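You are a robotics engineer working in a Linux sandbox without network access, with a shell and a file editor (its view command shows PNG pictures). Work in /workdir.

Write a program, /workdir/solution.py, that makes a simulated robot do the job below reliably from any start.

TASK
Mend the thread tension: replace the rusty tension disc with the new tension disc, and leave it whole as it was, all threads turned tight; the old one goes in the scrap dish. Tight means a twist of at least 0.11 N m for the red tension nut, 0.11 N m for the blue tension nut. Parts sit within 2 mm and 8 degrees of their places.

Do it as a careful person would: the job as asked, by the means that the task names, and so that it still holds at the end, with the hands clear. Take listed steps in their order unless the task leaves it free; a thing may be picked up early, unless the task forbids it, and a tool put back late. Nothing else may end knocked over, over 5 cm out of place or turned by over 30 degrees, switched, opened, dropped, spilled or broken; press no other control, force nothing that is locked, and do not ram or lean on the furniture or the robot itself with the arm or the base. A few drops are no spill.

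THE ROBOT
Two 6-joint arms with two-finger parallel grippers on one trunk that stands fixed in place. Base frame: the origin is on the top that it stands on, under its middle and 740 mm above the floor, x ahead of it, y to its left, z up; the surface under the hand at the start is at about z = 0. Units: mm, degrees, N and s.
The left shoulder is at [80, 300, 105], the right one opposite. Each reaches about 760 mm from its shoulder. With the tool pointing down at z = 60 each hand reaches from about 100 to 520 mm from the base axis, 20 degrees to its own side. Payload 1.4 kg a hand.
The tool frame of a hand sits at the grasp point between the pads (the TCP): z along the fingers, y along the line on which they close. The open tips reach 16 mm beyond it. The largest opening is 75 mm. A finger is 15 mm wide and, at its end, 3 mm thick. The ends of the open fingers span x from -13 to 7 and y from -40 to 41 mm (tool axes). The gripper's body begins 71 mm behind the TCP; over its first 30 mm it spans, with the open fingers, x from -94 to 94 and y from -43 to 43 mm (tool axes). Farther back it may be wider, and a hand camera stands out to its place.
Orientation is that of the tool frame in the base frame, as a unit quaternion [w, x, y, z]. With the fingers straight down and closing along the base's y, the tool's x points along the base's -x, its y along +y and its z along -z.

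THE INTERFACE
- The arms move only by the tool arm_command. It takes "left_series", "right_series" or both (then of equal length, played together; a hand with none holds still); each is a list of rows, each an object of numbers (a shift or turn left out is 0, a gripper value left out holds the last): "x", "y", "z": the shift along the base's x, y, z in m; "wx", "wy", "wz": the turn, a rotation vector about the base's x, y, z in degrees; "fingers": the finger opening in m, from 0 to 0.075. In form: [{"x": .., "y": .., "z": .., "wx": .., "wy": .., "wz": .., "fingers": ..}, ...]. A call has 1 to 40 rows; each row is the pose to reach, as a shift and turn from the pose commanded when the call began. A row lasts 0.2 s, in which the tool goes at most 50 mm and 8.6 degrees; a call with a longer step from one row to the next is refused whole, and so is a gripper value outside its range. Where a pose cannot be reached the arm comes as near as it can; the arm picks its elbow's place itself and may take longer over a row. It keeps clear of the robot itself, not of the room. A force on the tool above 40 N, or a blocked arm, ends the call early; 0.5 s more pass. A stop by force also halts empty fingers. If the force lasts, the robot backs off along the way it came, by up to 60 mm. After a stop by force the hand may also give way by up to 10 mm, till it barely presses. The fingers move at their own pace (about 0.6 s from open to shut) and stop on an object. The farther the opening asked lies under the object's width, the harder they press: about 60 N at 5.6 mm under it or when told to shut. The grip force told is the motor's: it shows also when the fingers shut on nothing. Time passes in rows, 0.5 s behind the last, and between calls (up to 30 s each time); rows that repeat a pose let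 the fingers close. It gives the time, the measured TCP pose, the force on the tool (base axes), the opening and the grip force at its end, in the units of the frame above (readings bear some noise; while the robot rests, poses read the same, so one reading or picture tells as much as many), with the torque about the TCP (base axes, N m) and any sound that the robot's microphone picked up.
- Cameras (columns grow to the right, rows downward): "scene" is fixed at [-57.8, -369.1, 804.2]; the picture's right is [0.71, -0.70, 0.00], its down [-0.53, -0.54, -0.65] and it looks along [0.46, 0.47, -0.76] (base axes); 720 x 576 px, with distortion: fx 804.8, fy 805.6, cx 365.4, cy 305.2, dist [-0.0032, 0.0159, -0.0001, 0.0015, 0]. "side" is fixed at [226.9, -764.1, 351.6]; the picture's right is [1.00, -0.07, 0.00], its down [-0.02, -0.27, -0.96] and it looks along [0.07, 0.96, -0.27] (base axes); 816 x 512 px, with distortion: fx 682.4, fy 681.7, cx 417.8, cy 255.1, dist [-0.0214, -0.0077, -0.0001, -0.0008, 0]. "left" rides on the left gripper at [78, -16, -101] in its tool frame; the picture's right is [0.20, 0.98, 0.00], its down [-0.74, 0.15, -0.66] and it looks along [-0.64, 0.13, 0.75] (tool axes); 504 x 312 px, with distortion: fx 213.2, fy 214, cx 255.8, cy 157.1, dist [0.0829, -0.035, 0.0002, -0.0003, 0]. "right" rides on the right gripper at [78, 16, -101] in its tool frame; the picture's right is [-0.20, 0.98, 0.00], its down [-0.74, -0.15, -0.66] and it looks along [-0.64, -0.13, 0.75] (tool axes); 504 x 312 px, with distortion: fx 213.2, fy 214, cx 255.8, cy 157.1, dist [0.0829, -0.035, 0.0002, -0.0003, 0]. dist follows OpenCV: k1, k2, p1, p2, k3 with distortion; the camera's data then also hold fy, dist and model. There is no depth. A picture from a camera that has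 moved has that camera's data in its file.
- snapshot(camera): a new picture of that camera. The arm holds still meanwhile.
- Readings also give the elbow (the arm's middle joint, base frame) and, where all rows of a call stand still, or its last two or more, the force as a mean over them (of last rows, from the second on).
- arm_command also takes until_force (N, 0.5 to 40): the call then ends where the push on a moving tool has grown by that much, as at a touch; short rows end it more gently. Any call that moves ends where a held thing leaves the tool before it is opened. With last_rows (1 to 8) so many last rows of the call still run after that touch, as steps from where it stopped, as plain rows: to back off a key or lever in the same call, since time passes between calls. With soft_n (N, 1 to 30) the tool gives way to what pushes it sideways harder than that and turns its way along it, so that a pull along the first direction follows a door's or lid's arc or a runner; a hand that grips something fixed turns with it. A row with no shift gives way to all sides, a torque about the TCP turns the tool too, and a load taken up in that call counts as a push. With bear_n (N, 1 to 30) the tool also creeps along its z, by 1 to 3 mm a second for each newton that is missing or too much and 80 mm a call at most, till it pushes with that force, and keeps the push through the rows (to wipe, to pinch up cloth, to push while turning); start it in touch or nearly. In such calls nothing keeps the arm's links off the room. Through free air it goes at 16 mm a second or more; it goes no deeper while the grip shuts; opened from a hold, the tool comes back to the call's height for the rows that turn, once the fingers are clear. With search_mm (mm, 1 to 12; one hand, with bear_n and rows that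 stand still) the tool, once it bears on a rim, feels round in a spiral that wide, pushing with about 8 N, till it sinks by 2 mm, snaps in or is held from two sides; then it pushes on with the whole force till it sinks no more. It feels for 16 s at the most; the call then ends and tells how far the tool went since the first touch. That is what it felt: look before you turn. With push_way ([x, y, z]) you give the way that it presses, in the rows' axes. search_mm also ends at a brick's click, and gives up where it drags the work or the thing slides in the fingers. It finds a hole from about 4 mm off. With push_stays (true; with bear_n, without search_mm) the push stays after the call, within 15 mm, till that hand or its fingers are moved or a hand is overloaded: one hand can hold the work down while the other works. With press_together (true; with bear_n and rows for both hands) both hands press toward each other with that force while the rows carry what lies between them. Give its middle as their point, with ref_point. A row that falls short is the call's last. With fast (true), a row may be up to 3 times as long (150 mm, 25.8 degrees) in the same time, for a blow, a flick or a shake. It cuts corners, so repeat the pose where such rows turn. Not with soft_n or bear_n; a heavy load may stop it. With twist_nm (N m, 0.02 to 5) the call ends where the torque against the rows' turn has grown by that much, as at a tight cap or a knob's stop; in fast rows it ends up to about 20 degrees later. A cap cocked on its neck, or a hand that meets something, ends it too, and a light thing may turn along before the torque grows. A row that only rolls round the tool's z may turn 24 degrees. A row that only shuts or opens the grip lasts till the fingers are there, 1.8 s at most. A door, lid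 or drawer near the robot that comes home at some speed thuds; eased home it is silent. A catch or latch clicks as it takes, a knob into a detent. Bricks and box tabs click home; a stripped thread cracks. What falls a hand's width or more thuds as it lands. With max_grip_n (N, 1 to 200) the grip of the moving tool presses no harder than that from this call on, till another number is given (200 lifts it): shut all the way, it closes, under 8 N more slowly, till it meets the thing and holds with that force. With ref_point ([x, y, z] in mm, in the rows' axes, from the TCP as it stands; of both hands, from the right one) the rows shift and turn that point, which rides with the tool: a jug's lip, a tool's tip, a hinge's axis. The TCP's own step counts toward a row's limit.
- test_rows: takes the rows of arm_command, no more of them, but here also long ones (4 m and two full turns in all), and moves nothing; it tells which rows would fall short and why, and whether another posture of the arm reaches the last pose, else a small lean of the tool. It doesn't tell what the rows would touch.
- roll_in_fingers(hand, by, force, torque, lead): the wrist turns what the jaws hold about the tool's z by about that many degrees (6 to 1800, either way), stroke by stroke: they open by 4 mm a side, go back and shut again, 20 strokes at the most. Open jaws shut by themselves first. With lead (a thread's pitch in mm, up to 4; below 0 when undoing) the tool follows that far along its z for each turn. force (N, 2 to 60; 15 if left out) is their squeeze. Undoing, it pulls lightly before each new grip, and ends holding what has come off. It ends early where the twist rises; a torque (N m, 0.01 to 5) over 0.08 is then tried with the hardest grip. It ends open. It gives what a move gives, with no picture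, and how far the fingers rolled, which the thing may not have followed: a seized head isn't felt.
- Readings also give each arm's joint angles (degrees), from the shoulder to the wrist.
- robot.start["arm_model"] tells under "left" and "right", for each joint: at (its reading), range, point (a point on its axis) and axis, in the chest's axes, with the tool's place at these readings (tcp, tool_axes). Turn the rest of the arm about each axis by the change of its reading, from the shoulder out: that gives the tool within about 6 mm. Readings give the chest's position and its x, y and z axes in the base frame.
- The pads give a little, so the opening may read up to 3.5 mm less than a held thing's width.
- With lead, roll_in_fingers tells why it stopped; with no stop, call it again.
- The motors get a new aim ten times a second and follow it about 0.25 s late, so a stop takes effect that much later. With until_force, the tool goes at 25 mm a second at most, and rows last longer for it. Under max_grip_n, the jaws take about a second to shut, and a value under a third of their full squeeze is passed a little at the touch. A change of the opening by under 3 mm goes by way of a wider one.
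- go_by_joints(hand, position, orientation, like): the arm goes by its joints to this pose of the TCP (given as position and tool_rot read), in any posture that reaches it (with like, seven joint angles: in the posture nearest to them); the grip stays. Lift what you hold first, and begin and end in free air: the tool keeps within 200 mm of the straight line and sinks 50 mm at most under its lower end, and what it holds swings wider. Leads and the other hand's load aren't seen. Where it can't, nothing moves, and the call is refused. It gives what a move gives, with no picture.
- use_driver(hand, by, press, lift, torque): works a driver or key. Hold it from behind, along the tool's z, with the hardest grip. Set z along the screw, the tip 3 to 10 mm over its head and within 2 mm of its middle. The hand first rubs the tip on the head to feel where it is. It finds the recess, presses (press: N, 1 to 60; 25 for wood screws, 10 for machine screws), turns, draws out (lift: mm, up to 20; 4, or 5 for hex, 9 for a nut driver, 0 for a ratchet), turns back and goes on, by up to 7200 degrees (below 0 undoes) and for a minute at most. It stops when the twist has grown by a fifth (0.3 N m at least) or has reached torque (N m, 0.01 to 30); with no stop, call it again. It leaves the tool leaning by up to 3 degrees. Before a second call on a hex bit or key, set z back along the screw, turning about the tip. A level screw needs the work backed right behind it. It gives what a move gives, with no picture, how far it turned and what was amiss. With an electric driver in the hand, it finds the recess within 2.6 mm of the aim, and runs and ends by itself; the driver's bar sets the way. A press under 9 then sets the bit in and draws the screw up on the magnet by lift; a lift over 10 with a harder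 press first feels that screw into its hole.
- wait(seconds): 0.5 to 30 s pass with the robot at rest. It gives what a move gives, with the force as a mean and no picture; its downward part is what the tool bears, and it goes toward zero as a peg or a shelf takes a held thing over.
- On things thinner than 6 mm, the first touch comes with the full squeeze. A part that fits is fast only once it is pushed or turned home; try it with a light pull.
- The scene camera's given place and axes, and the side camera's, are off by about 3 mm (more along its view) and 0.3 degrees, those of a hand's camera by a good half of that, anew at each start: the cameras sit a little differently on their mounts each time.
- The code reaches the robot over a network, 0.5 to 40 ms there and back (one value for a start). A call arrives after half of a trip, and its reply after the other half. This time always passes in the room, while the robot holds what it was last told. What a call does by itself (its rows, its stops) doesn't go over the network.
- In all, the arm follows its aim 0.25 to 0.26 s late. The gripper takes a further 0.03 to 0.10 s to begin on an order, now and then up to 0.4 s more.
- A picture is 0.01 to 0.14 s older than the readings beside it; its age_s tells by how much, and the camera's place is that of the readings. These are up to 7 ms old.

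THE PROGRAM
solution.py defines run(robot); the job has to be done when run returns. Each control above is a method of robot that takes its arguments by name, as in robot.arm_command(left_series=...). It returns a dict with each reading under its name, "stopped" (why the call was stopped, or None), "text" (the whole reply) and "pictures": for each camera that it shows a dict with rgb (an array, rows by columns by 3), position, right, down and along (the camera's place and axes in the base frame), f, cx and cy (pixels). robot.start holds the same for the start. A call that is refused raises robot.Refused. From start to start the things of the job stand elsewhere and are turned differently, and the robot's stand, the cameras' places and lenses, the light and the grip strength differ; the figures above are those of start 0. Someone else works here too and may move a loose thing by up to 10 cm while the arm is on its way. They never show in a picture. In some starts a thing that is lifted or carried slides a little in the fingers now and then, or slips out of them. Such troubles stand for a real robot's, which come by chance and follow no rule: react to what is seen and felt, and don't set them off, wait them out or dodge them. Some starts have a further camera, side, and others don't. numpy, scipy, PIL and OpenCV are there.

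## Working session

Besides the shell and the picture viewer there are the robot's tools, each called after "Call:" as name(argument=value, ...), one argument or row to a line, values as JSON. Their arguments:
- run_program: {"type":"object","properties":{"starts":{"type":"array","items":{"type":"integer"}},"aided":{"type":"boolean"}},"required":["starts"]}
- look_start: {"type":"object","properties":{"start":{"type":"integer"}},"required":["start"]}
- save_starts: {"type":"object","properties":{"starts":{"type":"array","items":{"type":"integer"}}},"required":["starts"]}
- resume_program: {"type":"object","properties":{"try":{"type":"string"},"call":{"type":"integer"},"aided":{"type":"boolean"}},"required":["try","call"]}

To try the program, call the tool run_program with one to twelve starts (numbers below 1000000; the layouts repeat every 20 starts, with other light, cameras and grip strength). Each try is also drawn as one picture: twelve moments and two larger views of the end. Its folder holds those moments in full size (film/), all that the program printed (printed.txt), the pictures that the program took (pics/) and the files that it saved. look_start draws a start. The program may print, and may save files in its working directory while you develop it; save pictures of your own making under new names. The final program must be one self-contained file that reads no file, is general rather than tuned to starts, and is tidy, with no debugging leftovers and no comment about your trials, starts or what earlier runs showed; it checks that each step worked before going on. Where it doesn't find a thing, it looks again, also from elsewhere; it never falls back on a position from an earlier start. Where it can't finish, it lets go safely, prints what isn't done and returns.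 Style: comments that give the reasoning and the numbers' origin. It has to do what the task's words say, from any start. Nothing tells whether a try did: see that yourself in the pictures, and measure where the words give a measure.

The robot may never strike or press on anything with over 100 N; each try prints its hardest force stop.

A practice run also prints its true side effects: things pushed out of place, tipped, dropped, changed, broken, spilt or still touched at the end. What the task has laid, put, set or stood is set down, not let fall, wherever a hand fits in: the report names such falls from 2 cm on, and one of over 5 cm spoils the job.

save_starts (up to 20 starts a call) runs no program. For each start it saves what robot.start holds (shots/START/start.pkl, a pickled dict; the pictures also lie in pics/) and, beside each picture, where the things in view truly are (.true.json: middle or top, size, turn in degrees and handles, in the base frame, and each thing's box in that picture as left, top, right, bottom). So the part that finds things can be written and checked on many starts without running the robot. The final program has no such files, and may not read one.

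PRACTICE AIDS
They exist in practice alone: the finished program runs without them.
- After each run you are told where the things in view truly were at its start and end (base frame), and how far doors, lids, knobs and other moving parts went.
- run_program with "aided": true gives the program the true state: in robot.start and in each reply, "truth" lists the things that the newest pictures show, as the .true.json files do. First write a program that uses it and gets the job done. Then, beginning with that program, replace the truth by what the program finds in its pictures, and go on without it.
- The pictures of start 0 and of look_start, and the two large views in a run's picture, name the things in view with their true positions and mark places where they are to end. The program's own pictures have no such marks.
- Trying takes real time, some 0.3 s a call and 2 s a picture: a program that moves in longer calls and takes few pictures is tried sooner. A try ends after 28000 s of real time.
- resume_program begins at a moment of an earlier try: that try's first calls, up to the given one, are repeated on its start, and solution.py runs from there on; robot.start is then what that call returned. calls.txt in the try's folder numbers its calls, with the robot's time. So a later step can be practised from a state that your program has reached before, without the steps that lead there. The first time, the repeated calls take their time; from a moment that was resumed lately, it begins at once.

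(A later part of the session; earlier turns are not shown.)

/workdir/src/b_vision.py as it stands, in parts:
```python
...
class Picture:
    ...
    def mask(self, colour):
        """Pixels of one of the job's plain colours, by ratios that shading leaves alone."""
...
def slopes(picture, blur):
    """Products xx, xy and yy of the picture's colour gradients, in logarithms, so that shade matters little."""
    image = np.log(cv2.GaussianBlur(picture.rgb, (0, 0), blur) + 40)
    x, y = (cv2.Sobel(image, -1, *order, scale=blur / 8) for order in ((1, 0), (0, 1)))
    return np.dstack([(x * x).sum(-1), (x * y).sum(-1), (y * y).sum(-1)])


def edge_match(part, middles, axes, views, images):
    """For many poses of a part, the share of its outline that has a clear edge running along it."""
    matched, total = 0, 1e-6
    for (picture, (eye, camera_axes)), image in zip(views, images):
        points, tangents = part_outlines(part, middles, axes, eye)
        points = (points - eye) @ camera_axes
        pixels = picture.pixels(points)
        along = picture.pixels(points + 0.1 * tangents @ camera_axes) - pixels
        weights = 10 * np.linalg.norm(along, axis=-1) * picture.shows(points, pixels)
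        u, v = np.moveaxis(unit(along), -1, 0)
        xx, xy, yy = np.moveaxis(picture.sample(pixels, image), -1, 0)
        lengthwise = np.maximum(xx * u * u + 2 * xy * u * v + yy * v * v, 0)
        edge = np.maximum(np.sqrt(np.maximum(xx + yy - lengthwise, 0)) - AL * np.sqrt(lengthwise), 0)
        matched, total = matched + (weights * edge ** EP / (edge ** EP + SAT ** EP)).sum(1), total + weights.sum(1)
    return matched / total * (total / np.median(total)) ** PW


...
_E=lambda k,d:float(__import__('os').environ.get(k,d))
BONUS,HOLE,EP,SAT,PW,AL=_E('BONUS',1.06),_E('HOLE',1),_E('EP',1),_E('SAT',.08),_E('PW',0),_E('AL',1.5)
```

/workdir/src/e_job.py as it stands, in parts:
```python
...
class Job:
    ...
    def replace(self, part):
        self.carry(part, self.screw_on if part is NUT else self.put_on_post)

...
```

```bash
cd /workdir && sed -n 1,300p src/e_job.py
```

```text
# ---------------------------------------------------------------- the job

# foot: its height on the post. below: how far under its foot the fingertips may go there without
# meeting a wider part. width: the opening read on it. profile: radius and height of its lower and
# upper rim, of the lower and upper end of its hole, and of a hub.
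Part = namedtuple("Part", "name foot height below width profile")
NUT = Part("red nut", 92, 15, 0.5, 23.6, ((12, 3.9), (12, 13.7), (3.3, 0), (3.3, 15), (7.2, 0)))
WASHER = Part("washer", 88, 4, 2.5, 20, ((10.5, 0), (10.3, 4), (3.7, 0), (3.7, 4)))
SPRING = Part("spring", 70, 18, -5, 16.5, ((10, 0), (6.3, 18), (7.5, 0), (4.3, 18)))
CUP = Part("cup", 67, 7, -0.8, 27.7, ((14.4, 0), (14.4, 7), (3.7, 0), (3.7, 1)))
FELT = Part("felt pad", 63, 4, -0.8, 26.5, ((14, 0), (14, 4), (3.7, 0), (3.7, 4)))
UPPER_DISC = Part("upper disc", 59.5, 3.5, 0.5, 30.8, ((16, 2.5), (16, 3.5), (3.7, 0), (3.7, 3.5)))
RUSTY_DISC = Part("rusty disc", 56, 3.5, 1.5, 30.8, ((16.3, 0), (16, 1), (3.7, 0), (3.7, 3.5)))
NEW_DISC = RUSTY_DISC._replace(name="new disc")
STACK = (NUT, WASHER, SPRING, CUP, FELT, UPPER_DISC)       # what lies over the rusty disc, top down

# A place for a part: on which thing, where on it, and the top of the post or pin there.
Site = namedtuple("Site", "thing xy top")
POST = Site("block", RED_POST, 104.0)
BLUE_SITE = Site("block", BLUE_POST, 104.0)
BENCH = Site("tray", np.array([-60.0, 125.0]), 0)      # free table beyond the tray
CLEAR = 118                  # fingertips and load pass over the nuts (107 mm) at this height
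HOVER = 138                  # of the TCP, for looking and turning
HARD = 200                   # no limit on the squeeze
SLIDE = 8                    # a part may hang so much lower in the fingers than it was gripped
OPEN = 42                    # 5 mm a side round the widest part
TIPS = np.array([0, 0, TIP])
# The tool's yaw from each thing's. At the block the fingers then close 20 degrees off the line of
# the posts, which keeps them clear of the thread guide and the blue nut in the camera's view.
FACING = {"block": 70, "tray": 90}
STROKE = 112                 # the wrist turns 118 degrees either way
LEAD = 2 * STROKE / 360      # mm a stroke, at a pitch of 1 mm
# The twist reads about 0.05 N m of the wrist's own friction, and scatters by as much again.
TIGHT = 0.26


class Job:
    def __init__(self, robot):
        self.robot, self.hand = robot, Hand(robot)
        self.arm, self.go = self.hand.arm, self.hand.go
        self.base = self.arm.points[0] * [1, 1, 0]
        self.part, self.foot = None, TIPS          # what is held, and its foot in the tool frame
        self.lies = {part: (POST, part.foot) for part in STACK + (RUSTY_DISC,)}     # site, and its foot there

    # -- finding things

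    def survey(self):
        """Look over the table from above, till the block and the tray are known."""
        hand = self.hand
        for radius, bearing, yaw in ((220, -40, -40), (220, 0, 0), (220, -70, -70), (300, -50, -20),
                                     (150, 0, 0), (150, -40, -40), (300, 0, 0), (220, 35, 35),
                                     (150, -70, -70), (300, -70, -70), (300, 30, 30)):
            hand.go(self.base + turn(bearing * UP) @ [radius, 0, 165], upright(yaw))
            picture = hand.snap()
            for thing in ("block", "tray"):
                if thing in hand.known:
                    hand.track(picture, thing)
                else:
                    hand.recognise(picture, thing)
            if len(hand.known) == 2:
                return
        raise Trouble("the %s is nowhere to be seen" % min({"block", "tray"} - hand.known))

    def look(self, thing):
        """Take a picture and follow the thing in it. False if it had to be found anew."""
        self.picture = self.hand.snap()
        if self.hand.track(self.picture, thing):
            return True
        if not self.hand.recognise(self.picture, thing):
            self.hand.known.discard(thing)
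        return False

    def find_new_disc(self):
        """It lies on the one peg whose shoulder does not show."""
        unseen = list(range(len(PEGS)))
        for peg in sorted(unseen, key=lambda peg: PEGS[peg][::-1] @ [10, -1]):
            if peg in unseen:
                self.approach(Site("tray", PEGS[peg], PIN_TOP))
                shares = bare_pegs(self.picture, self.hand.camera("tray"))
                unseen = [peg for peg in unseen if peg not in shares]
                if min(shares.values(), default=1) < 0.5:
                    return min(shares, key=shares.get)
        raise Trouble("the new disc is not on the tray")

    # -- moving

    def pose_at(self, site, z, spot, yaw=None):
        """The upright pose that brings a spot of the tool frame to the height z over a site."""
        if yaw is None:
            yaw = self.hand.state[PLACE[site.thing]][2] + FACING[site.thing]
            # Low and near its base the hand only fits with the camera turned aside (by test_rows).
            if site.thing == "tray" and length(self.hand.point(site.thing, site.xy, 0) - self.base) < 190:
                yaw = self.bearing(site) + 38
        return self.hand.point(site.thing, site.xy, z) - upright(yaw) @ spot, upright(yaw)

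    def miss(self, site, z, spot):
        """How far that spot now is from there, in the base frame."""
        tcp, tool = self.hand.pose()
        return tcp + tool @ spot - self.hand.point(site.thing, site.xy, z)

    def bearing(self, site):
        return heading(self.hand.point(site.thing, site.xy, 0) - self.base)

    def stand(self, radius, bearing, z, **options):
        """Upright, so far from the arm's base, and looking away from it."""
        self.go(self.base + turn(bearing * UP) @ [radius, 0, z], upright(bearing), **options)

    def rise(self, step=10):
        """Straight up, till fingers and load are clear of everything."""
        tcp, tool = self.hand.pose(joints=self.arm.aim)
        lift = CLEAR + max(TIP, self.foot[2]) - tcp[2]
        if lift > 2:
            self.go(tcp + lift * UP, tool, step)

    def approach(self, site, yaw=None):
        """Come to stand high over a site, and see that it is still there."""
        for _ in range(4):
            self.rise()
            if site.thing not in self.hand.known:
                self.survey()
            self.go(*self.pose_at(site, CLEAR, self.foot * [1, 1, 0] + [0, 0, max(TIP, self.foot[2])], yaw))
            if self.look(site.thing):
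                return
        raise Trouble("the %s cannot be followed in the pictures" % site.thing)

    def settle(self, site, z, spot, across, up, yaw=None):
        """Shake the arm into place and look, till it is within these limits or gets no nearer."""
        for attempt in range(6):
            self.go(*self.pose_at(site, z, spot, yaw), step=12, shake=SHAKE)
            if not self.look(site.thing):
                self.approach(site, yaw)
                continue
            miss = self.miss(site, z, spot) / (1 + 0.1 * attempt)
            if length(miss[:2]) < across and abs(miss[2]) < up:
                return
        if length(self.miss(site, z, spot)) > 4.5:
            raise Trouble("the hand does not come to its place over the %s" % site.thing)

    # -- taking and leaving

    def note(self, part, place=None):
        """Keep where a part lies (site, and its foot there), or that it lies nowhere known."""
        self.lies.pop(part, None)
        if place:
            self.lies[part] = place
        self.hand.taken = {peg: other.height for other, (site, _) in self.lies.items() for peg in range(len(PEGS))
                           if site.thing == "tray" and length(PEGS[peg] - site.xy) < 10}

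    def hold(self, part, foot):
        self.part, self.foot = part, foot
        self.hand.load, self.arm.empty_under = None, -1
        if part:
            self.arm.empty_under = 0.65 * part.width
            ring = circle(np.zeros(2), part.profile[0][0] + 2, 16)[0]
            self.hand.load = foot + np.vstack([np.c_[ring, np.full(16, z)] for z in (1, -part.height - 1)])

    def take(self, part, site, z, below):
        """Grip the part whose foot is at z, so hard that it cannot pivot, and draw it off its post or pin."""
        for _ in range(4):
            self.approach(site)
            self.settle(site, z - below, TIPS + [0.5, 0, 0], 1.5, 0.5)
            self.hand.set_fingers(0, max_grip_n=HARD)
            if abs(self.arm.opening - part.width) < 2.2:
                foot = -self.hand.pose()[1].T @ self.miss(site, z, np.zeros(3))
                self.hold(part, foot * [1, 0, 1])
                if site is not POST or self.comes_alone():
                    self.go(*self.pose_at(site, site.top + 5, self.foot), step=4, free=False)
                    return
                self.go(*self.pose_at(site, z - 1, self.foot), step=4, free=False)
            self.let_go()
        raise Lost("the %s is not where it should be" % part.name)

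    def comes_alone(self):
        """Lift the held part to the post's end, and see that the stack under it has stayed down."""
        self.go(*self.pose_at(POST, POST.top - 5, self.foot), step=4, free=False)
        if self.part is RUSTY_DISC:
            return True
        self.look("block")
        rust = rust_heights(self.picture, self.hand.camera("block"))
        # Only the rusty disc's edge shows, at 54 to 60 mm, till the upper disc bares its face.
        return all(rust[:1 if self.part is UPPER_DISC else None] < 66)

    def check_load(self):
        """See in the last picture where the part lies in the fingers."""
        shift = find_held(self.picture, self.hand.mount(), self.part, self.foot)
        # Picture and reckoning are about equally good; a bigger gap means that it has slid.
        self.hold(self.part, self.foot + [shift if abs(shift) > 1.5 else shift / 2, 0, 0])

    def thread(self, site):
        """Bring the held part's hole onto the post or pin, and some way down it."""
        for bias in (0, 0, 1, -1, 2, -2, 0):
            self.check_load()
            # Going down, and more so bearing down, the soft arm creeps away from its base.
            inward = self.pose_at(site, 0, TIPS)[1].T @ turn(self.bearing(site) * UP) @ [-1, 0, 0]
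            spot = self.foot + [bias, 0, 0]
            self.settle(site, site.top + 4, spot - 0.3 * inward, 0.55, 1.5)
            self.go(*self.pose_at(site, site.top - 4, spot - 0.3 * inward), step=1.5, free=False)
            if self.miss(site, site.top, spot)[2] > -1.7:            # it sits on the top: wiggle
                self.go(*self.pose_at(site, site.top - 4, spot - 1.3 * inward), shake=SHAKE, free=False)
            over = self.miss(site, site.top, spot)[2]
            if over < -1.7:
                depth = 7 if self.part is NUT and site is POST else 10      # the thread starts 6 mm down
                self.go(*self.pose_at(site, site.top - depth, spot), step=2, free=False)
                if self.miss(site, site.top, spot)[2] < -depth / 2:
                    return
            elif over > 1.5:
                # It has slid down in the fingers, along the line of sight, where pictures tell little.
                sight = (self.foot - MOUNT_PLACE) * [1, 0, 1]
                self.hold(self.part, self.foot + over * sight / sight[2])
            self.go(*self.pose_at(site, site.top + 6, self.foot), step=3)
            self.look(site.thing)
        raise Trouble("the %s does not go onto its %s" % (self.part.name, "post" if site is POST else "peg"))

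    def let_go(self):
        self.hold(None, TIPS)
        self.hand.set_fingers(OPEN)

    def lay_aside(self, site):
        """Set the held part down on a peg, or on the tray's floor."""
        part, seat = self.part, PEG_SEAT if site.top == PIN_TOP else TRAY_FLOOR
        self.approach(site)
        if site.top == PIN_TOP:
            self.thread(site)
        else:
            self.check_load()
            self.settle(site, seat + 6, self.foot, 2, 2)
        self.go(*self.pose_at(site, seat - 0.7, self.foot), step=2, free=False)
        miss = self.miss(site, seat, self.foot)
        if miss[2] > SLIDE:
            raise Trouble("the %s does not come to rest on the tray" % part.name)
        self.let_go()
        shift = (turn(-self.hand.state[PLACE["tray"]][2] * UP) @ miss)[:2]
        if site.top == PIN_TOP:              # the pin leaves it 1.3 mm of play
            shift *= min(1, 1.3 / length(shift))
        self.note(part, (site._replace(xy=site.xy + shift), seat))

    def put_on_post(self):
        part = self.part
        self.approach(POST)
        self.thread(POST)
        # The tips stop short of the part underneath; from there it slides 3 mm at most.
        lowest = part.foot + max(0, TIP - self.foot[2] - part.below)
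        self.go(*self.pose_at(POST, lowest, self.foot), step=4, free=False)
        if self.miss(POST, lowest, self.foot)[2] > SLIDE:
            raise Trouble("the %s sticks on the post" % part.name)
        self.let_go()

    def scrap(self):
        """Set the held disc down in the scrap dish."""
        hand = self.hand
        self.rise()
        middle = None
        for radius, bearing in ((350, -55), (350, -75), (220, -35), (330, -30), (200, 0), (200, 30)):
            self.stand(radius, bearing, 160)
            found = find_dish(hand.snap(), hand.camera())
            if found:
                middle = found[0]
                break
        if middle is None:
            raise Trouble("the scrap dish is nowhere to be seen")
        for _ in range(4):
            # Rolled, the wrist reaches 60 mm farther before the tool must lean, and its camera is out of the way.
            far = length(middle - self.base[:2]) > 400
            yaw = heading(middle - self.base[:2]) + (100 if far else 0)
            tcp, tool = np.r_[middle, CLEAR + TIP + 12], upright(yaw)
            hand.roll(hand.pose(joints=self.arm.aim)[0], heading(hand.pose()[0] - self.base) + (100 if far else 0))
            self.arm.swing(hand.joints_for(tcp, tool))
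            found = find_dish(hand.snap(), hand.camera())
            if not found:
                raise Trouble("the scrap dish is lost from sight")
            moved, middle = length(found[0] - middle), found[0]
            if moved < 25:
                break
        above = self.arm.aim
        low = hand.joints_for(np.r_[middle, DISH_FLOOR + TIP], tool)
        lean = np.arccos(-hand.pose(joints=low)[1][2, 2])
        path = [above]
        for z in np.r_[np.linspace(CLEAR, 25, 7), np.linspace(20, DISH_FLOOR, 5)] + 17 * np.sin(lean):
            path.append(hand.joints_for(np.r_[middle, z + TIP], tool, path[-1]))
        self.arm.play(path[1:], free=False)
        self.let_go()
        self.arm.play(path[-3::-1])
        self.arm.swing(hand.joints_for(*self.pose_at(POST, CLEAR + 12, TIPS, self.bearing(POST))))

    # -- the nuts

    def regrip_nut(self, site, z, yaw, squeeze):
        """Open, turn the hand back round the nut whose foot is at z, and shut it again."""
        self.hand.set_fingers(36)
        self.hand.roll(*self.axis(site, z, yaw))
        self.hand.set_fingers(0, max_grip_n=squeeze)
        if abs(self.arm.opening - NUT.width) > 2:
            raise Lost("the fingers do not find the nut")

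    def axis(self, site, z, yaw):
        return self.hand.point(site.thing, site.xy, z - NUT.below + TIP), self.bearing(site) + yaw

    def unscrew(self):
```

```bash
cd /workdir && sed -n 300,580p src/e_job.py
```

```text
    def unscrew(self):
        """Undo the red nut, pulling lightly at each stroke, till it comes up with the hand."""
        hand = self.hand
        self.approach(POST)
        self.settle(POST, NUT.foot - NUT.below, TIPS, 1.5, 1)
        for yaw in (STROKE, -STROKE):      # seen from both ends of a stroke, the wrist's errors show
            hand.roll(*self.axis(POST, NUT.foot, yaw))
            self.look("block")
        hand.red_nut_on = False
        ease = np.zeros(3)
        for stroke in range(16):
            z = min(NUT.foot + stroke * LEAD, POST.top - 6)
            self.regrip_nut(POST, z, -STROKE, 30)
            tcp, yaw = self.axis(POST, z + LEAD, STROKE)
            hand.roll(tcp + ease + 4 * UP, yaw, free=False)
            # Pulled sideways the nut binds on the post, so aim where the nut itself has put the hand.
            lag = hand.pose()[0] - tcp
            ease = lag * [1, 1, 0]
            if lag[2] > 1.2:
                hand.roll(tcp + ease + 10 * UP, yaw, shake=SHAKE, free=False)
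                if (hand.pose()[0] - tcp)[2] > 4.5 and abs(self.arm.opening - NUT.width) < 2:
                    self.hold(NUT, TIPS - [0, 0, NUT.below])
                    self.rise(4)
                    hand.roll(hand.pose(joints=self.arm.aim)[0], self.bearing(POST))
                    return
                hand.roll(tcp + ease, yaw, free=False)
        raise Trouble("the red nut does not come off")

    def screw_on(self):
        self.approach(POST)
        self.thread(POST)
        z = POST.top - 6
        self.hold(None, TIPS)
        for stroke in range(16):
            z = max(z - LEAD, NUT.foot)
            push = 2 if stroke < 2 else 0
            turned = self.hand.roll(*self.axis(POST, z - push, -STROKE), free=False, twist_nm=0.17, max_grip_n=25)
            if (not turned or self.twist() > 0.16) and self.tighten(POST):
                self.hand.red_nut_on = True
                return
            self.regrip_nut(POST, z, STROKE, 25)
        raise Trouble("the red nut does not get tight")

    def twist(self):
        return self.arm.reply["left_ft_torque"][2]

    def tighten(self, site):
        """With the hardest grip, turn a nut on in small steps. True once it bears the twist."""
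        yaw = 100
        self.hand.set_fingers(36)
        self.hand.roll(*self.axis(site, NUT.foot + 1, yaw), shake=SHAKE)
        self.regrip_nut(site, NUT.foot + 1, yaw, HARD)
        twists = [0]
        while yaw > 40:
            yaw -= 2 if twists[-1] > 0.17 else 4
            self.hand.roll(*self.axis(site, NUT.foot + 1, yaw), step=5, free=False)
            twists.append(self.twist())
            if min(twists[-2:]) > TIGHT:
                self.hand.set_fingers(OPEN)
                return True
        return False

    def check_blue_nut(self):
        self.approach(BLUE_SITE, self.bearing(BLUE_SITE) + 70)
        self.settle(BLUE_SITE, NUT.foot, TIPS, 1.5, 1, self.bearing(BLUE_SITE) + 70)
        if not any(self.tighten(BLUE_SITE) for _ in range(3)):
            raise Trouble("the blue nut does not get tight")

    # -- getting back a part that has fallen

    def search(self, part):
        """See where the table has changed, and look at that spot from four sides. Gives middle and axis."""
        hand = self.hand
        self.rise()
        views = []
        for joints, _, _ in self.lookouts:
            self.go(*hand.pose(joints=joints), shake=SHAKE)
            views.append(hand.view())
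        earlier = [(picture, list(map(hand.from_thing, PLACE, cameras))) for _, picture, cameras in self.lookouts]
        # What the job itself has changed, with the shade around it.
        bodies = [(hand.point(site.thing, site.xy, 0)[:2], 22, low, high) for site, low, high in
                  [(POST, 56, 108), (self.new_peg, 10, 25)]
                  + [(site, z - 10, z + other.height) for other, (site, z) in self.lies.items()]]
        for _ in range(3):
            share, near, eye = find_change(earlier, views, hand.floor, bodies, self.last_place)
            if share < 0.3:              # a part in plain view gives 0.5 or more; try where it was last
                near, eye = self.last_place, self.last_place + UP
            radius, bearing = length((near - self.base)[:2]), heading(near - self.base)
            aside = np.arcsin(min(120 / radius, 0.7))
            close = []
            for distance, angle in ((radius * np.cos(aside) - 20, -aside), (radius, 0), (radius - 100, 0),
                                    (radius * np.cos(aside) - 20, aside)):
                self.stand(np.clip(distance, 140, 380), np.clip(bearing + np.degrees(angle), -80, 35), HOVER)
                close.append(hand.view())
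            middle, axis, match = locate(part, close, hand.floor, near, eye)
            if match > 0.2:              # the spring gives 0.25 to 0.4, the others more
                return middle, axis
            bodies.append((near[:2], 22, 0, 20))
        raise Trouble("the %s has fallen and is nowhere to be seen" % part.name)

    def free_yaw(self, part, tips, axis):
        """The yaw that leaves the open fingers the most room, closing across the part's axis."""
        shapes = [(thing, rectangle(*half, 0, 4), top + 3) for thing, half, top in SLABS]
        shapes += [("tray", circle(peg, radius, 12), top) for peg in PEGS for radius, top in ((7.5, 20), (2.3, 32))]
        shapes += [("block", circle(post, radius, 16), top) for post in (RED_POST, BLUE_POST)
                   for radius, top in ((17, 75), (12, 108))]
        shapes += [(site.thing, circle(site.xy, other.width / 2 + 1, 16), z + other.height)
                   for other, (site, z) in self.lies.items()]
        points = np.array([self.hand.point(thing, xy, top) for thing, shape, top in shapes for xy in shape[0]]) - tips
        points = points[points[:, 2] > 4]
        # The hand's outline by the height over its tips, from pictures and the task sheet.
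        heights = (0, 27, 57, 80, 86)
        front, back, inside, outside = (np.interp(points[:, 2], heights, row) for row in (
            (4, 29, 100, 100, 100), (7, 7, 10, 12, 94),
            [part.width / 2 - 2] * 4 + [0], part.width / 2 + 6 + np.array([3, 8, 20, 25, 25])))
        bearing = heading(tips - self.base)
        rolls = np.arange(-100, 101, 5)
        if length((tips - self.base)[:2]) < 190:         # see pose_at
            rolls = rolls[np.abs(rolls) > 38]
        scores = []
        for roll in rolls:
            x, y, _ = (points @ turn((bearing + roll) * UP)).T
            room = np.max([x - front, -x - back, np.abs(y) - outside, inside - np.abs(y)], 0).min(initial=4)
            askew = abs(axis @ turn((bearing + roll) * UP)[:, 1])
            # Rolled, the wrist reaches farther, and the fingers' wings keep off what stands beyond.
            scores.append(room - 40 * askew ** 2 - abs(roll - 70) / 200)
        return bearing + rolls[np.argmax(scores)]

    def come_down(self, tcp, tool):
        """Bring the hand to a pose near the table, from straight above."""
        over = np.r_[tcp[:2], HOVER + max(0, self.foot[2] - TIP)]
        self.go(*self.hand.pose(joints=self.hand.joints_for(over, upright(heading(tcp - self.base) + 38))))
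        self.go(over, tool)
        self.go(tcp + 25 * UP, tool, shake=SHAKE)
        self.go(tcp, tool, step=2.5, free=False)

    def recover(self, part):
        """Take up a fallen part again. One that does not lie flat and right side up is first taken
        to the free table, and there tipped over as often as it needs."""
        hand = self.hand
        for _ in range(8):
            middle, axis = self.search(part)
            dish = part is RUSTY_DISC and find_dish(*hand.view())
            if dish and length(dish[0] - middle[:2]) < 55:               # it has fallen where it belongs
                return
            if part in (WASHER, FELT, RUSTY_DISC) and axis[2] < 0:       # either side may be up
                axis = -axis
            flat = axis[2] > 0.99
            depth = 4 + part.height / 2 * abs(axis[2])                   # of the tips beyond its middle
            if flat:
                middle[2] = part.height / 2 + min(hand.floor(middle), PEG_SEAT,
                                                  key=lambda z: abs(z + part.height / 2 - middle[2]))
                depth -= 1
            if part is SPRING:
                depth = min(depth, 6)
            bench, left = hand.point("tray", BENCH.xy, 0), self.bearing(BENCH) + 90
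            ahead, aside, _ = axis @ turn(left * UP)
            tipping = length(middle - bench) < 40 and axis[2] < 0.5 and ahead > -0.3 and abs(aside) < 0.4
            if tipping:
                tool, release = upright(left, 28), upright(left - 170, -50)
            else:
                tool = upright(self.free_yaw(part, middle - depth * UP, axis))
                release = upright(left if axis @ tool[:, 0] <= 0 else left - 180)
            hand.set_fingers(part.width + 12)
            self.come_down(middle - tool @ [1, 0, TIP - depth], tool)
            hand.set_fingers(0, max_grip_n=HARD)
            if not -4 < self.arm.opening - part.width < 5:
                self.let_go()
                continue
            tcp, tool = hand.pose()
            middle, axis = (middle - tcp) @ tool * [1, 0, 1], axis @ tool
            self.hold(part, middle + [0, 0, reach_down(part, tool @ axis)])
            self.go(tcp + 30 * UP, tool, step=4, free=False)
            self.rise()
            if flat:
                return
            self.come_down(bench + (reach_down(part, release @ axis) - 1) * UP - release @ middle, release)
            self.let_go()
        raise Trouble("the fallen %s cannot be taken up right side up" % part.name)

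    # -- the whole

    def stow_right_arm(self):
        """It has no part in the job, and stands over where the dish may be."""
        rows = [{"x": -0.11 * share, "y": -0.2 * share, "z": 0.02 * share, "wz": -30 * share}
                for share in np.linspace(0, 1, 8)[1:]]
        self.robot.arm_command(right_series=rows)

    def fetch(self, part):
        if part not in self.lies:
            return self.recover(part)
        site, z = self.lies[part]
        self.last_place = self.hand.point(site.thing, site.xy, 10)
        if site is not POST:
            self.take(part, site, z, -3 if part is SPRING else 0.5 if part in (NUT, UPPER_DISC) else 2)
        elif part is NUT:
            self.unscrew()
        else:
            self.take(part, POST, z, part.below)
        self.note(part)

    def carry(self, part, deliver):
        """Fetch a part and deliver it; if it is lost on the way, fetch it from where it went."""
        for _ in range(5):
            try:
                self.fetch(part)
                return deliver() if self.part else None
            except Lost as lost:
                print("With the %s: %s." % (part.name, lost))
                on_post = self.part and length(self.miss(POST, 0, self.foot)[:2]) < 6
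                self.note(part, (POST, part.foot) if on_post else None)
                if self.part:
                    self.last_place = np.r_[self.hand.pose()[0][:2], 10]
                self.let_go()
        raise Trouble("the %s is lost again and again" % part.name)

    def remove(self, part):
        if part is RUSTY_DISC:
            self.carry(part, self.scrap)
        elif part is SPRING:               # its bore would slip over a peg's shoulder
            self.carry(part, partial(self.lay_aside, Site("tray", np.zeros(2), 0)))
        else:
            self.carry(part, partial(self.lay_aside, Site("tray", PEGS[self.pegs.pop(0)], PIN_TOP)))

    def replace(self, part):
        self.carry(part, self.screw_on if part is NUT else self.put_on_post)

    def prepare(self):
        hand = self.hand
        self.stow_right_arm()
        hand.go(self.base + [270, 0, 160], upright(0), opening=OPEN)
        hand.track(hand.snap(), "fingers")
        self.survey()
        new = self.find_new_disc()
        self.new_peg = Site("tray", PEGS[new], PIN_TOP)
        self.note(NEW_DISC, (self.new_peg, PEG_SEAT))
        # The arm is at its best some 270 mm from its base.
        self.pegs = sorted(set(range(len(PEGS))) - {new},
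                           key=lambda peg: abs(length(hand.point("tray", PEGS[peg], 0) - self.base) - 270))
        # Pictures of the ground that the parts pass over, to tell by where one has fallen.
        self.lookouts = []
        for site, ends in ((Site("tray", np.zeros(2), 0), (170, 320)), (POST, (320, 170))):
            for radius in ends:
                self.stand(radius, self.bearing(site), 190, shake=SHAKE)
                self.lookouts.append((self.arm.joints, hand.view()[0], list(map(hand.camera, PLACE))))

    def steps(self):
        return ([("find the block, the tray and the new disc", self.prepare)]
                + [("take off the " + part.name, partial(self.remove, part)) for part in STACK + (RUSTY_DISC,)]
                + [("put on the " + part.name, partial(self.replace, part)) for part in (NEW_DISC,) + STACK[::-1]]
                + [("tighten the blue nut", self.check_blue_nut)])

    def withdraw(self):
        """Set down what is still held, on the tray's floor, and lift the hand clear."""
        try:
            if self.part:
                self.lay_aside(Site("tray", np.array([-60.0, 0.0]), 0))
        finally:
            self.let_go()
            self.rise()


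def run(robot):
    job = Job(robot)
    steps = job.steps()
    try:
        try:
            while steps:
                steps[0][1]()
                steps.pop(0)
        finally:
            job.withdraw()
    except (Trouble, robot.Refused) as trouble:
        print("Stopped: %s." % trouble)
    print("Not done: %s." % "; ".join(name for name, _ in steps) if steps else "Done.")
```

```bash
cd /workdir && cat dev/loceval.py dev/inj.py dev/dbg2.py
```

```text
import sys,glob; sys.path.insert(0,'/workdir/dev'); from locs import *
def all_cases():
    f='/tmp/loccache.pkl'; cache=pickle.load(open(f,'rb')) if os.path.exists(f) else {}
    if '030' not in cache:
        out=[]; h=mk(0)
        for c in cases():
            if not c['views']: continue
            h.state=c['views'][-1].state; own=h.point('tray',c['own'][:2],c['own'][2]); st=h.state; h.state=c['after'][-1].state
            bodies=[(h.point('block',RED_POST,0)[:2],22,56,108),(h.point('tray',PEGS[3],0)[:2],22,10,25)]
            sh,near,eye=find_change([(p,[h.from_thing(t,p.frames[t]) for t in PLACE]) for p in c['before']],[(p,p.frames[None]) for p in c['after']],h.floor,bodies,own+[60,-50,0])
            out.append(dict(d='030_%d'%c['n'],n=0,name=c['name'],views=[(p.data,p.covered,p.frames[None]) for p in c['views']],near=near,eye=eye,true=c['true'],own=own,state=st))
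        cache['030']=out
    for d in sorted(glob.glob('/workdir/runs/03[1-9]_start*')+glob.glob('/workdir/runs/04*_start*')):
        k=d.split('/')[-1]
        if k in cache or not os.path.exists(d+'/log.pkl'): continue
        cache[k]=[dict(d=k,n=c['n'],name=c['part'].name,views=[(p.data,p.covered,cam) for p,cam in c['views']],near=c['near'],eye=c['eye'],true=c['true'],own=None,state=c['state'])
                  for c in loc_cases(k) if c['true'] and length((c['true']['centre']-c['near'])[:2])<24]
    pickle.dump(cache,open(f,'wb'))
    return [c for v in cache.values() for c in v]
def views_of(c):
    V=[]
    for data,cov,cam in c['views']: p=Picture(data); p.covered=cov; V.append((p,cam))
    return V
def one(i):
    c=C[i]; part=PARTS[c['name']]; V=views_of(c); H.state=c['state']
    ce,a,s=locate(part,V,H.floor,c['near'],c['eye']); tilt=np.degrees(np.arccos(a[2])); T=c['true']['tilt']
    if c['name'] in('new disc','rusty disc'): T=180-T
    if c['name'] in('washer','felt pad','rusty disc'): tilt,T=min(tilt,180-tilt),min(T,180-T)
    err=ce-c['own'] if c['own'] is not None else (ce-c['true']['centre'])*[.2,.2,1]
    bad=abs(tilt-T)>15 or length(err)>4.5
    return bad,f"{i} {c['d'][-6:]} {c['name']} err {err.round()} tilt {tilt:.0f} true {T} s {s:.2f}",show(part,V,ce,a),abs(tilt-T)
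if __name__=='__main__':
    C=all_cases(); H=mk(0); I=[i for i,c in enumerate(C) if any(k in c['name'] for k in os.environ.get('ONLY','').split(','))]
    from multiprocessing import Pool
    cv2.setNumThreads(1); R=Pool(2).map(one,I)
    print(' | '.join(r[1] for r in R if r[0] or 'ALL' in os.environ)); print(sum(r[0] for r in R),'bad of',len(R),'>7deg',sum(r[3]>7 for r in R))
    B=[r[2] for r in R if r[0] or 'ALL' in os.environ][:14]
    if len(B)%2: B.append(B[0]*0)
    if B: cv2.imwrite('/tmp/v.png',np.vstack([np.hstack(B[k:k+2]) for k in range(0,len(B),2)]))
# dev only: let parts fall at random moments, and log the recovery
import os as _os
RNG=None; DUE=[None]; DONE=set()
ONLY=globals().get('ONLY')
_carry=Job.carry
def carry(s,part,deliver):
    global RNG
    RNG=RNG or np.random.default_rng(int(abs(s.robot.start['left_position'][0]*1000+s.robot.start['right_position'][2]*77))+SEED)
    DUE[0]=RNG.uniform(0.5,HOLDS.get(part.name,14)) if (ONLY is None or part.name in ONLY) else None
    t=s.robot.clock; s.rounds=0; _carry(s,part,deliver)
    if s.rounds: say('!! ',part.name,'ok',s.story); s.story=[]
    save()
Job.carry=carry; Job.story=[]
HOLDS={'rusty disc':22}; SEED=0
def arm_command(spy,**kw):
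    real=Spy.__getattr__(spy,'arm_command'); rows=kw.get('left_series'); j=JOB
    if not(rows and j.part and DUE[0] is not None): return real(**kw)
    k=int(DUE[0]/.2); DUE[0]-=.2*len(rows)+.5
    if DUE[0]>0: return real(**kw)
    DUE[0]=None; k=min(k,len(rows)-1); rows=rows[:k+3]
    for r in rows[k:]: r['fingers']=(j.part.width+6)/1000
    real(**dict(kw,left_series=rows)); out=real(left_series=[{'fingers':0.}]); out['stopped']='slip'
    p=np.array(out['left_position']); say('-- drop',j.part.name,'at',j.hand.within('tray',p).round(),round(p[2]-TIP)); j.story=[f'z{p[2]-TIP:.0f}']
    return out
Spy.arm_command=arm_command
_fc=find_change
def find_change(*a):
    r=_fc(*a); say('   change',round(r[0],2),JOB.hand.within('tray',r[1]).round()); return r
_loc=locate
def locate(part,views,floor,near,eye):
    r=_loc(part,views,floor,near,eye); h=JOB.hand; JOB.rounds+=1
    T=[t for e in LOG[-8:] for t in (e['truth'] or []) if t['name'].startswith(TN[part.name])]; tt=''; tilt=np.degrees(np.arccos(r[1][2])); st=f'{tilt:.0f}'
    if T:
        t=min(T,key=lambda t:length(t['centre']-r[0])); true=180-t['tilt'] if part in(NEW_DISC,RUSTY_DISC) else t['tilt']
        tt=f"true tilt {true} z {t['foot_top_z']} off {(t['centre']-r[0]).round()}"; LOG[-1]['true']=t
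        if part in(WASHER,FELT,RUSTY_DISC): tilt,true=min(tilt,180-tilt),min(true,180-true)
        st=f'{tilt:.0f}'+(f'(true {true})' if abs(true-tilt)>10 else '')+(' FAR' if length(t['centre']-r[0])>25 else '')
    LOG[-1]['loc']=(part.name,near,eye,r); JOB.story=JOB.story+[st]
    say('   located',part.name,h.within('tray',r[0]).round(),round(r[0][2],1),'axis',(r[1]@turn(JOB.bearing(BENCH)*UP)).round(2),'match %.2f'%r[2],tt); return r
Job.rounds=0
wrap('free_yaw',lambda s,r,b,part,tips,axis:say('   roll',round(r-heading(tips-s.base)),'r',round(length((tips-s.base)[:2]))))
def _cd(s,r,b,tcp,tool):
    p,R=s.hand.pose(); say('   came down lag',p-tcp,'tips z %.1f'%(p+R@TIPS)[2],'rot',turn_of(R@tool.T).round(),'F',s.arm.force,'q',s.arm.joints.round())
    if SHOTS: s.robot.r.snapshot(camera='side' if 'side' in s.robot.start['pictures'] else 'scene')
SHOTS=False
wrap('come_down',_cd)
_sf=Hand.set_fingers
def sf(h,opening,**k):
    _sf(h,opening,**k)
    if opening==0 and k.get('max_grip_n')==HARD:
        say('   shut',h.arm.opening)
        if JOB.story: JOB.story=JOB.story+[f'w{h.arm.opening:.0f}']
Hand.set_fingers=sf
_wd=Job.withdraw
def wd(s):
    if s.story: say('!! FAILED',s.story)
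    _wd(s)
Job.withdraw=wd


# ---- development only
import pickle, time as _time, traceback
LOG=[]; T0=_time.time()
np.set_printoptions(linewidth=200,suppress=True,precision=2)
def say(*a):
    print(f'[{SPY.n} {SPY.clock:.0f}s]',*a)
class Spy:
    def __init__(s,r): s.r=r; s.start=r.start; s.Refused=r.Refused; s.n=0; s.truth=r.start.get('truth'); s.clock=0; s.spent=0
    def __getattr__(s,k):
        f=getattr(s.r,k)
        def g(**kw):
            t=_time.time(); out=f(**kw); s.n+=1; s.clock=out.get('clock',s.clock); s.spent+=_time.time()-t
            if 'pictures' in out and out['pictures']: s.truth=out.get('truth')
            ex=[l for l in out['text'].split('\n') if not l.startswith(('right_','chest','left_','left joints','clock','taken'))]
            ex=[l for l in ex if not l.startswith('right joints')]
            if ex: say('   >>',k,ex)
            return out
        return g
_fit=Hand.fit
def fit(s,picture,thing,prior,cov,reaches):
    r=_fit(s,picture,thing,prior,cov,reaches)
    d=s.pose(r[2])[0]-s.pose(prior)[0]
    if thing!='fingers': d=d-np.r_[(r[2]-prior)[PLACE[thing]][:2],0]
    if r[0]<.72 or length(d)>3.5 or len(r[1])<45: say(f"     fit {thing} share {r[0]:.2f} n {len(r[1])} shift",d)
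    return r
Hand.fit=fit
_snap=Hand.snap
def snap(s):
    p=_snap(s); j=JOB
    LOG.append(dict(n=s.robot.n,data=p.data,state=s.state.copy(),cov=s.covariance.copy(),joints=s.arm.joints.copy(),opening=s.arm.opening,truth=s.robot.truth,load=s.load,taken=dict(s.taken),nut=s.red_nut_on,
        arm2=(s.arm.aim.copy(),s.arm.command.copy(),s.arm.way.copy(),list(s.arm.stops)[-150:],s.arm.in_step),part=j.part and j.part.name,foot=j.foot.copy(),lies={k.name:(tuple(v[0]),)+tuple(v[1:]) for k,v in j.lies.items()}))
    if j.part and s.robot.truth: say('     held',true_held(j),'open',s.arm.opening)
    return p
Hand.snap=snap
def save():
    for e in LOG[:-1]:
        if not isinstance(e['arm2'][3],bytes): e['arm2']=e['arm2'][:3]+(np.array(e['arm2'][3],np.float32).tobytes(),e['arm2'][4])
    pickle.dump(LOG,open('log.pkl','wb'))
TN={'red nut':'red tension','washer':'stop washer','spring':'cone spring','cup':'spring cup','felt pad':'felt pad','upper disc':'tension disc','new disc':'tension disc','rusty disc':'rusty'}
def true_held(j):
    if not j.robot.truth: return ''
    p,R=j.hand.pose(); P=p+R@j.foot
    c=[t for t in j.robot.truth if t['name'].startswith(TN[j.part.name])]
    if not c: return ''
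    t=min(c,key=lambda t:length(t['centre']-P))
    return f"{j.part.name} tilt {t['tilt']} z {t['foot_top_z']} true-est {t['centre']-P-[0,0,j.part.height/2]}"
def wrap(name,after=None,before=None):
    f=getattr(Job,name)
    def g(s,*a,**k):
        b=before(s,*a,**k) if before else None
        r=f(s,*a,**k)
        if after: after(s,r,b,*a,**k)
        return r
    setattr(Job,name,g)
def toolmiss(s,site,z,spot): return (s.hand.pose()[1].T@s.miss(site,z,spot))*[1,1,-1]
wrap('settle',lambda s,r,b,site,z,spot,*a,**k:say('   settled',site.thing,'z %.1f'%z,toolmiss(s,site,z,spot),'in',(s.robot.n-b)//2),lambda s,*a,**k:s.robot.n)
wrap('check_load',lambda s,r,b:say('   load',s.part.name,b,'->',s.foot,'open',s.arm.opening),lambda s:s.foot.copy())
wrap('take',lambda s,r,b,part,*a:say('   took',s.foot,'open',s.arm.opening,s.arm.grip),lambda s,part,*a:say("== take",part.name))
wrap("comes_alone",lambda s,r,b:r or say("!! CLING",s.part.name))
for nm in('unscrew','screw_on','scrap','check_blue_nut','survey'): wrap(nm,lambda s,*a,**k:save(),lambda s,*a,nm=nm,**k:say('==',nm,'real %.0f in calls %.0f'%(_time.time()-T0,SPY.spent)))
_go=Hand.go
def go(h,tcp,tool,step=30,**k):
    r=_go(h,tcp,tool,step,**k); s=JOB
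    if k.get('free') is False and s.part:
        p,R=s.hand.pose(); d=R.T@(p-tcp)*[1,1,-1]; say('     contact move: foot z %.1f'%(p+R@s.foot)[2],'lag',d,'shake' if k.get('shake') else '','F',s.arm.force)
    return r
Hand.go=go
_roll=Hand.roll
def roll(s,tcp,yaw,step=18,**k):
    r=_roll(s,tcp,yaw,step,**k)
    if k.get('free') is False: say('     roll tips z %.1f'%(s.pose()[0][2]-TIP),'lag',s.pose()[0]-tcp,'tz',s.arm.reply['left_ft_torque'][2],'q6 %.0f lag %.1f'%(s.arm.joints[5],(s.arm.aim-s.arm.joints)[5]),s.arm.opening,s.arm.grip)
    return r
Hand.roll=roll
_dish=find_dish
def find_dish(p,c):
    r=_dish(p,c); say('   dish',r); return r
_Job=Job.__init__
def init(s,robot):
    global JOB,SPY
    SPY=Spy(robot); JOB=s; _Job(s,SPY)
Job.__init__=init
_run=run
def run(robot):
    try: _run(robot)
    except Exception: traceback.print_exc(file=__import__('sys').stdout)
    try:
        JOB.hand.snap()
    except Exception: pass
    say('real %.0f in calls %.0f'%(_time.time()-T0,SPY.spent)); save(); print('\n'*int(__import__('os').environ.get('PAD',0)))
import builtins as _b
_F=open('full.txt','w')
def say(*a):
    _b.print(f'[{SPY.n} {SPY.clock:.0f}s]',*a,file=_F,flush=True)
    if str(a[0]).startswith(('!!','real')): _b.print(f'[{SPY.n} {SPY.clock:.0f}s]',*a)
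```

```bash
cd /workdir && time PW=.3 EP=2 SAT=.05 AL=1 python3 dev/loceval.py; cat dev/locs.py
```

```text
15 030_24 spring err [ 2. -2.  6.] tilt 102 true 180 s 0.64 | 23 030_25 spring err [-5.  1. -1.] tilt 180 true 180 s 0.36 | 30 030_26 washer err [-1. -1. -1.] tilt 0 true 20 s 0.84 | 36 030_28 red nut err [-4. -3. -1.] tilt 90 true 90 s 0.64 | 58 tart22 upper disc err [-2. -1.  4.] tilt 146 true 37 s 0.91 | 70 tart29 red nut err [ 1.  0. -2.] tilt 46 true 90 s 0.57
6 bad of 71 >7deg 8
import sys,glob; sys.path.insert(0,'/workdir/dev'); from pf4 import *
def loc_cases(pattern):
    out=[]
    for d in sorted(glob.glob('/workdir/runs/'+pattern)):
        L=pickle.load(open(d+'/log.pkl','rb')); n=int(d.split('start')[-1]); h=mk(n)
        for i,e in enumerate(L):
            if 'loc' not in e: continue
            V=[]
            for k in range(i-3,i+1):
                p=restore(h,L[k]); h.load=None
                for t in('block','tray'): h.track(p,t)
                V.append((p,h.camera()))
            name,near,eye,r=e['loc']; out.append(dict(d=d,n=e['n'],part=PARTS[name],views=V,near=near,eye=eye,r=r,true=e.get('true'),state=h.state.copy()))
    return out
if __name__=='__main__':
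    C=loc_cases(sys.argv[1]); C=[c for c in C if sys.argv[2] in c['part'].name]
    cv2.imwrite('/tmp/v.png',np.vstack([show(c['part'],c['views'],c['r'][0],c['r'][1],40,5) for c in C[int(sys.argv[3]):int(sys.argv[4])]]))
real	1m35.725s
user	2m44.352s
sys	0m11.166s
```

View /tmp/v.png

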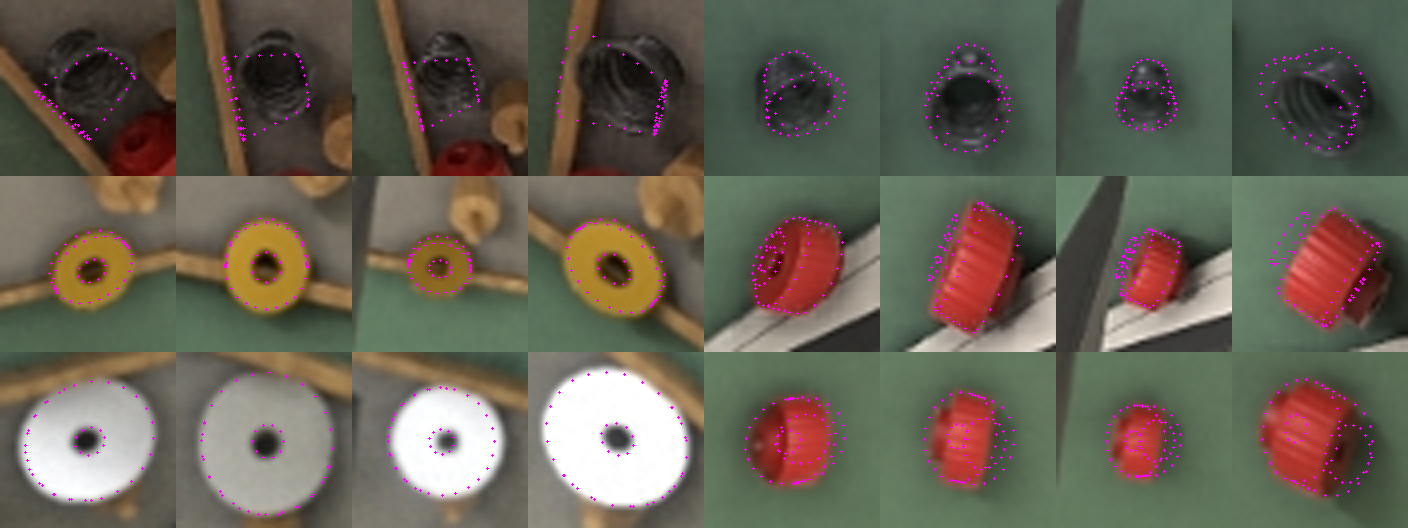

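```bash
cd /workdir && python3 - <<'E'
import re
s=open('src/b_vision.py').read()
s=s.replace('''    """Products xx, xy and yy of the picture's colour gradients, in logarithms, so that shade matters little."""
''','''    """Products xx, xy and yy of the picture's colour gradients (in logarithms, so that shade matters
    little), and where it shows the bare table."""
''')
s=s.replace('''    return np.dstack([(x * x).sum(-1), (x * y).sum(-1), (y * y).sum(-1)])
''','''    table = cv2.GaussianBlur(cv2.erode(picture.mask("green"), None, iterations=round(blur * ER)).astype(np.float32), (0, 0), blur)
    return np.dstack([(x * x).sum(-1), (x * y).sum(-1), (y * y).sum(-1), table])
''')
s=s.replace("xx, xy, yy = np.moveaxis","xx, xy, yy, table = np.moveaxis")
s=s.replace("(weights * edge ** EP / (edge ** EP + SAT ** EP)).sum(1)","(weights * (edge ** EP / (edge ** EP + SAT ** EP) - GP * table)).sum(1)")
s=s.replace("_E('EP',1),_E('SAT',.08),_E('PW',0),_E('AL',1.5)","_E('EP',2),_E('SAT',.05),_E('PW',.3),_E('AL',1)\nGP,ER=_E('GP',0),_E('ER',1)")
open('src/b_vision.py','w').write(s)
E
for g in "1 1" "0.5 1" "1 2" "2 2"; do set -- $g; echo GP=$1 ER=$2; GP=$1 ER=$2 ONLY=nut,spring python3 dev/loceval.py; done
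```

```text
GP=1 ER=1
15 030_24 spring err [ 2. -2.  6.] tilt 102 true 180 s 0.64 | 23 030_25 spring err [-3.  2.  2.] tilt 25 true 180 s 0.23 | 31 030_26 spring err [-4. -4.  3.] tilt 18 true 101 s -0.04 | 36 030_28 red nut err [-4. -3. -1.] tilt 90 true 90 s 0.63
4 bad of 25 >7deg 3
GP=0.5 ER=1
15 030_24 spring err [ 2. -2.  6.] tilt 102 true 180 s 0.64 | 23 030_25 spring err [-3.  2.  2.] tilt 24 true 180 s 0.29 | 31 030_26 spring err [-2. -4. -1.] tilt 102 true 101 s 0.20 | 36 030_28 red nut err [-4. -3. -1.] tilt 90 true 90 s 0.63
4 bad of 25 >7deg 2
GP=1 ER=2
15 030_24 spring err [ 3. -2.  4.] tilt 102 true 180 s 0.63 | 23 030_25 spring err [-3.  2.  2.] tilt 24 true 180 s 0.24 | 36 030_28 red nut err [-4. -3. -1.] tilt 90 true 90 s 0.63
3 bad of 25 >7deg 2
GP=2 ER=2
8 030_22 spring err [-0. -2.  3.] tilt 23 true 101 s -0.31 | 15 030_24 spring err [ 3. -2.  5.] tilt 102 true 180 s 0.64 | 23 030_25 spring err [-3.  2.  2.] tilt 26 true 180 s 0.13 | 31 030_26 spring err [-3. -3.  4.] tilt 31 true 101 s -0.34 | 36 030_28 red nut err [-4. -3. -1.] tilt 90 true 90 s 0.63
5 bad of 25 >7deg 4
```

```bash
cd /workdir && ALL=1 GP=1 ER=2 ONLY=spring python3 dev/loceval.py
```

```text
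8 030_22 spring err [ 0. -1. -1.] tilt 100 true 101 s 0.02 | 15 030_24 spring err [ 3. -2.  4.] tilt 102 true 180 s 0.63 | 23 030_25 spring err [-3.  2.  2.] tilt 24 true 180 s 0.24 | 31 030_26 spring err [-2. -4. -1.] tilt 100 true 101 s -0.06 | 38 030_28 spring err [ 0. -1. -1.] tilt 102 true 101 s 0.59 | 45 030_29 spring err [-2. -2. -1.] tilt 103 true 101 s -0.00 | 57 tart22 spring err [-1. -1.  0.] tilt 0 true 0 s 0.69
2 bad of 7 >7deg 2
```

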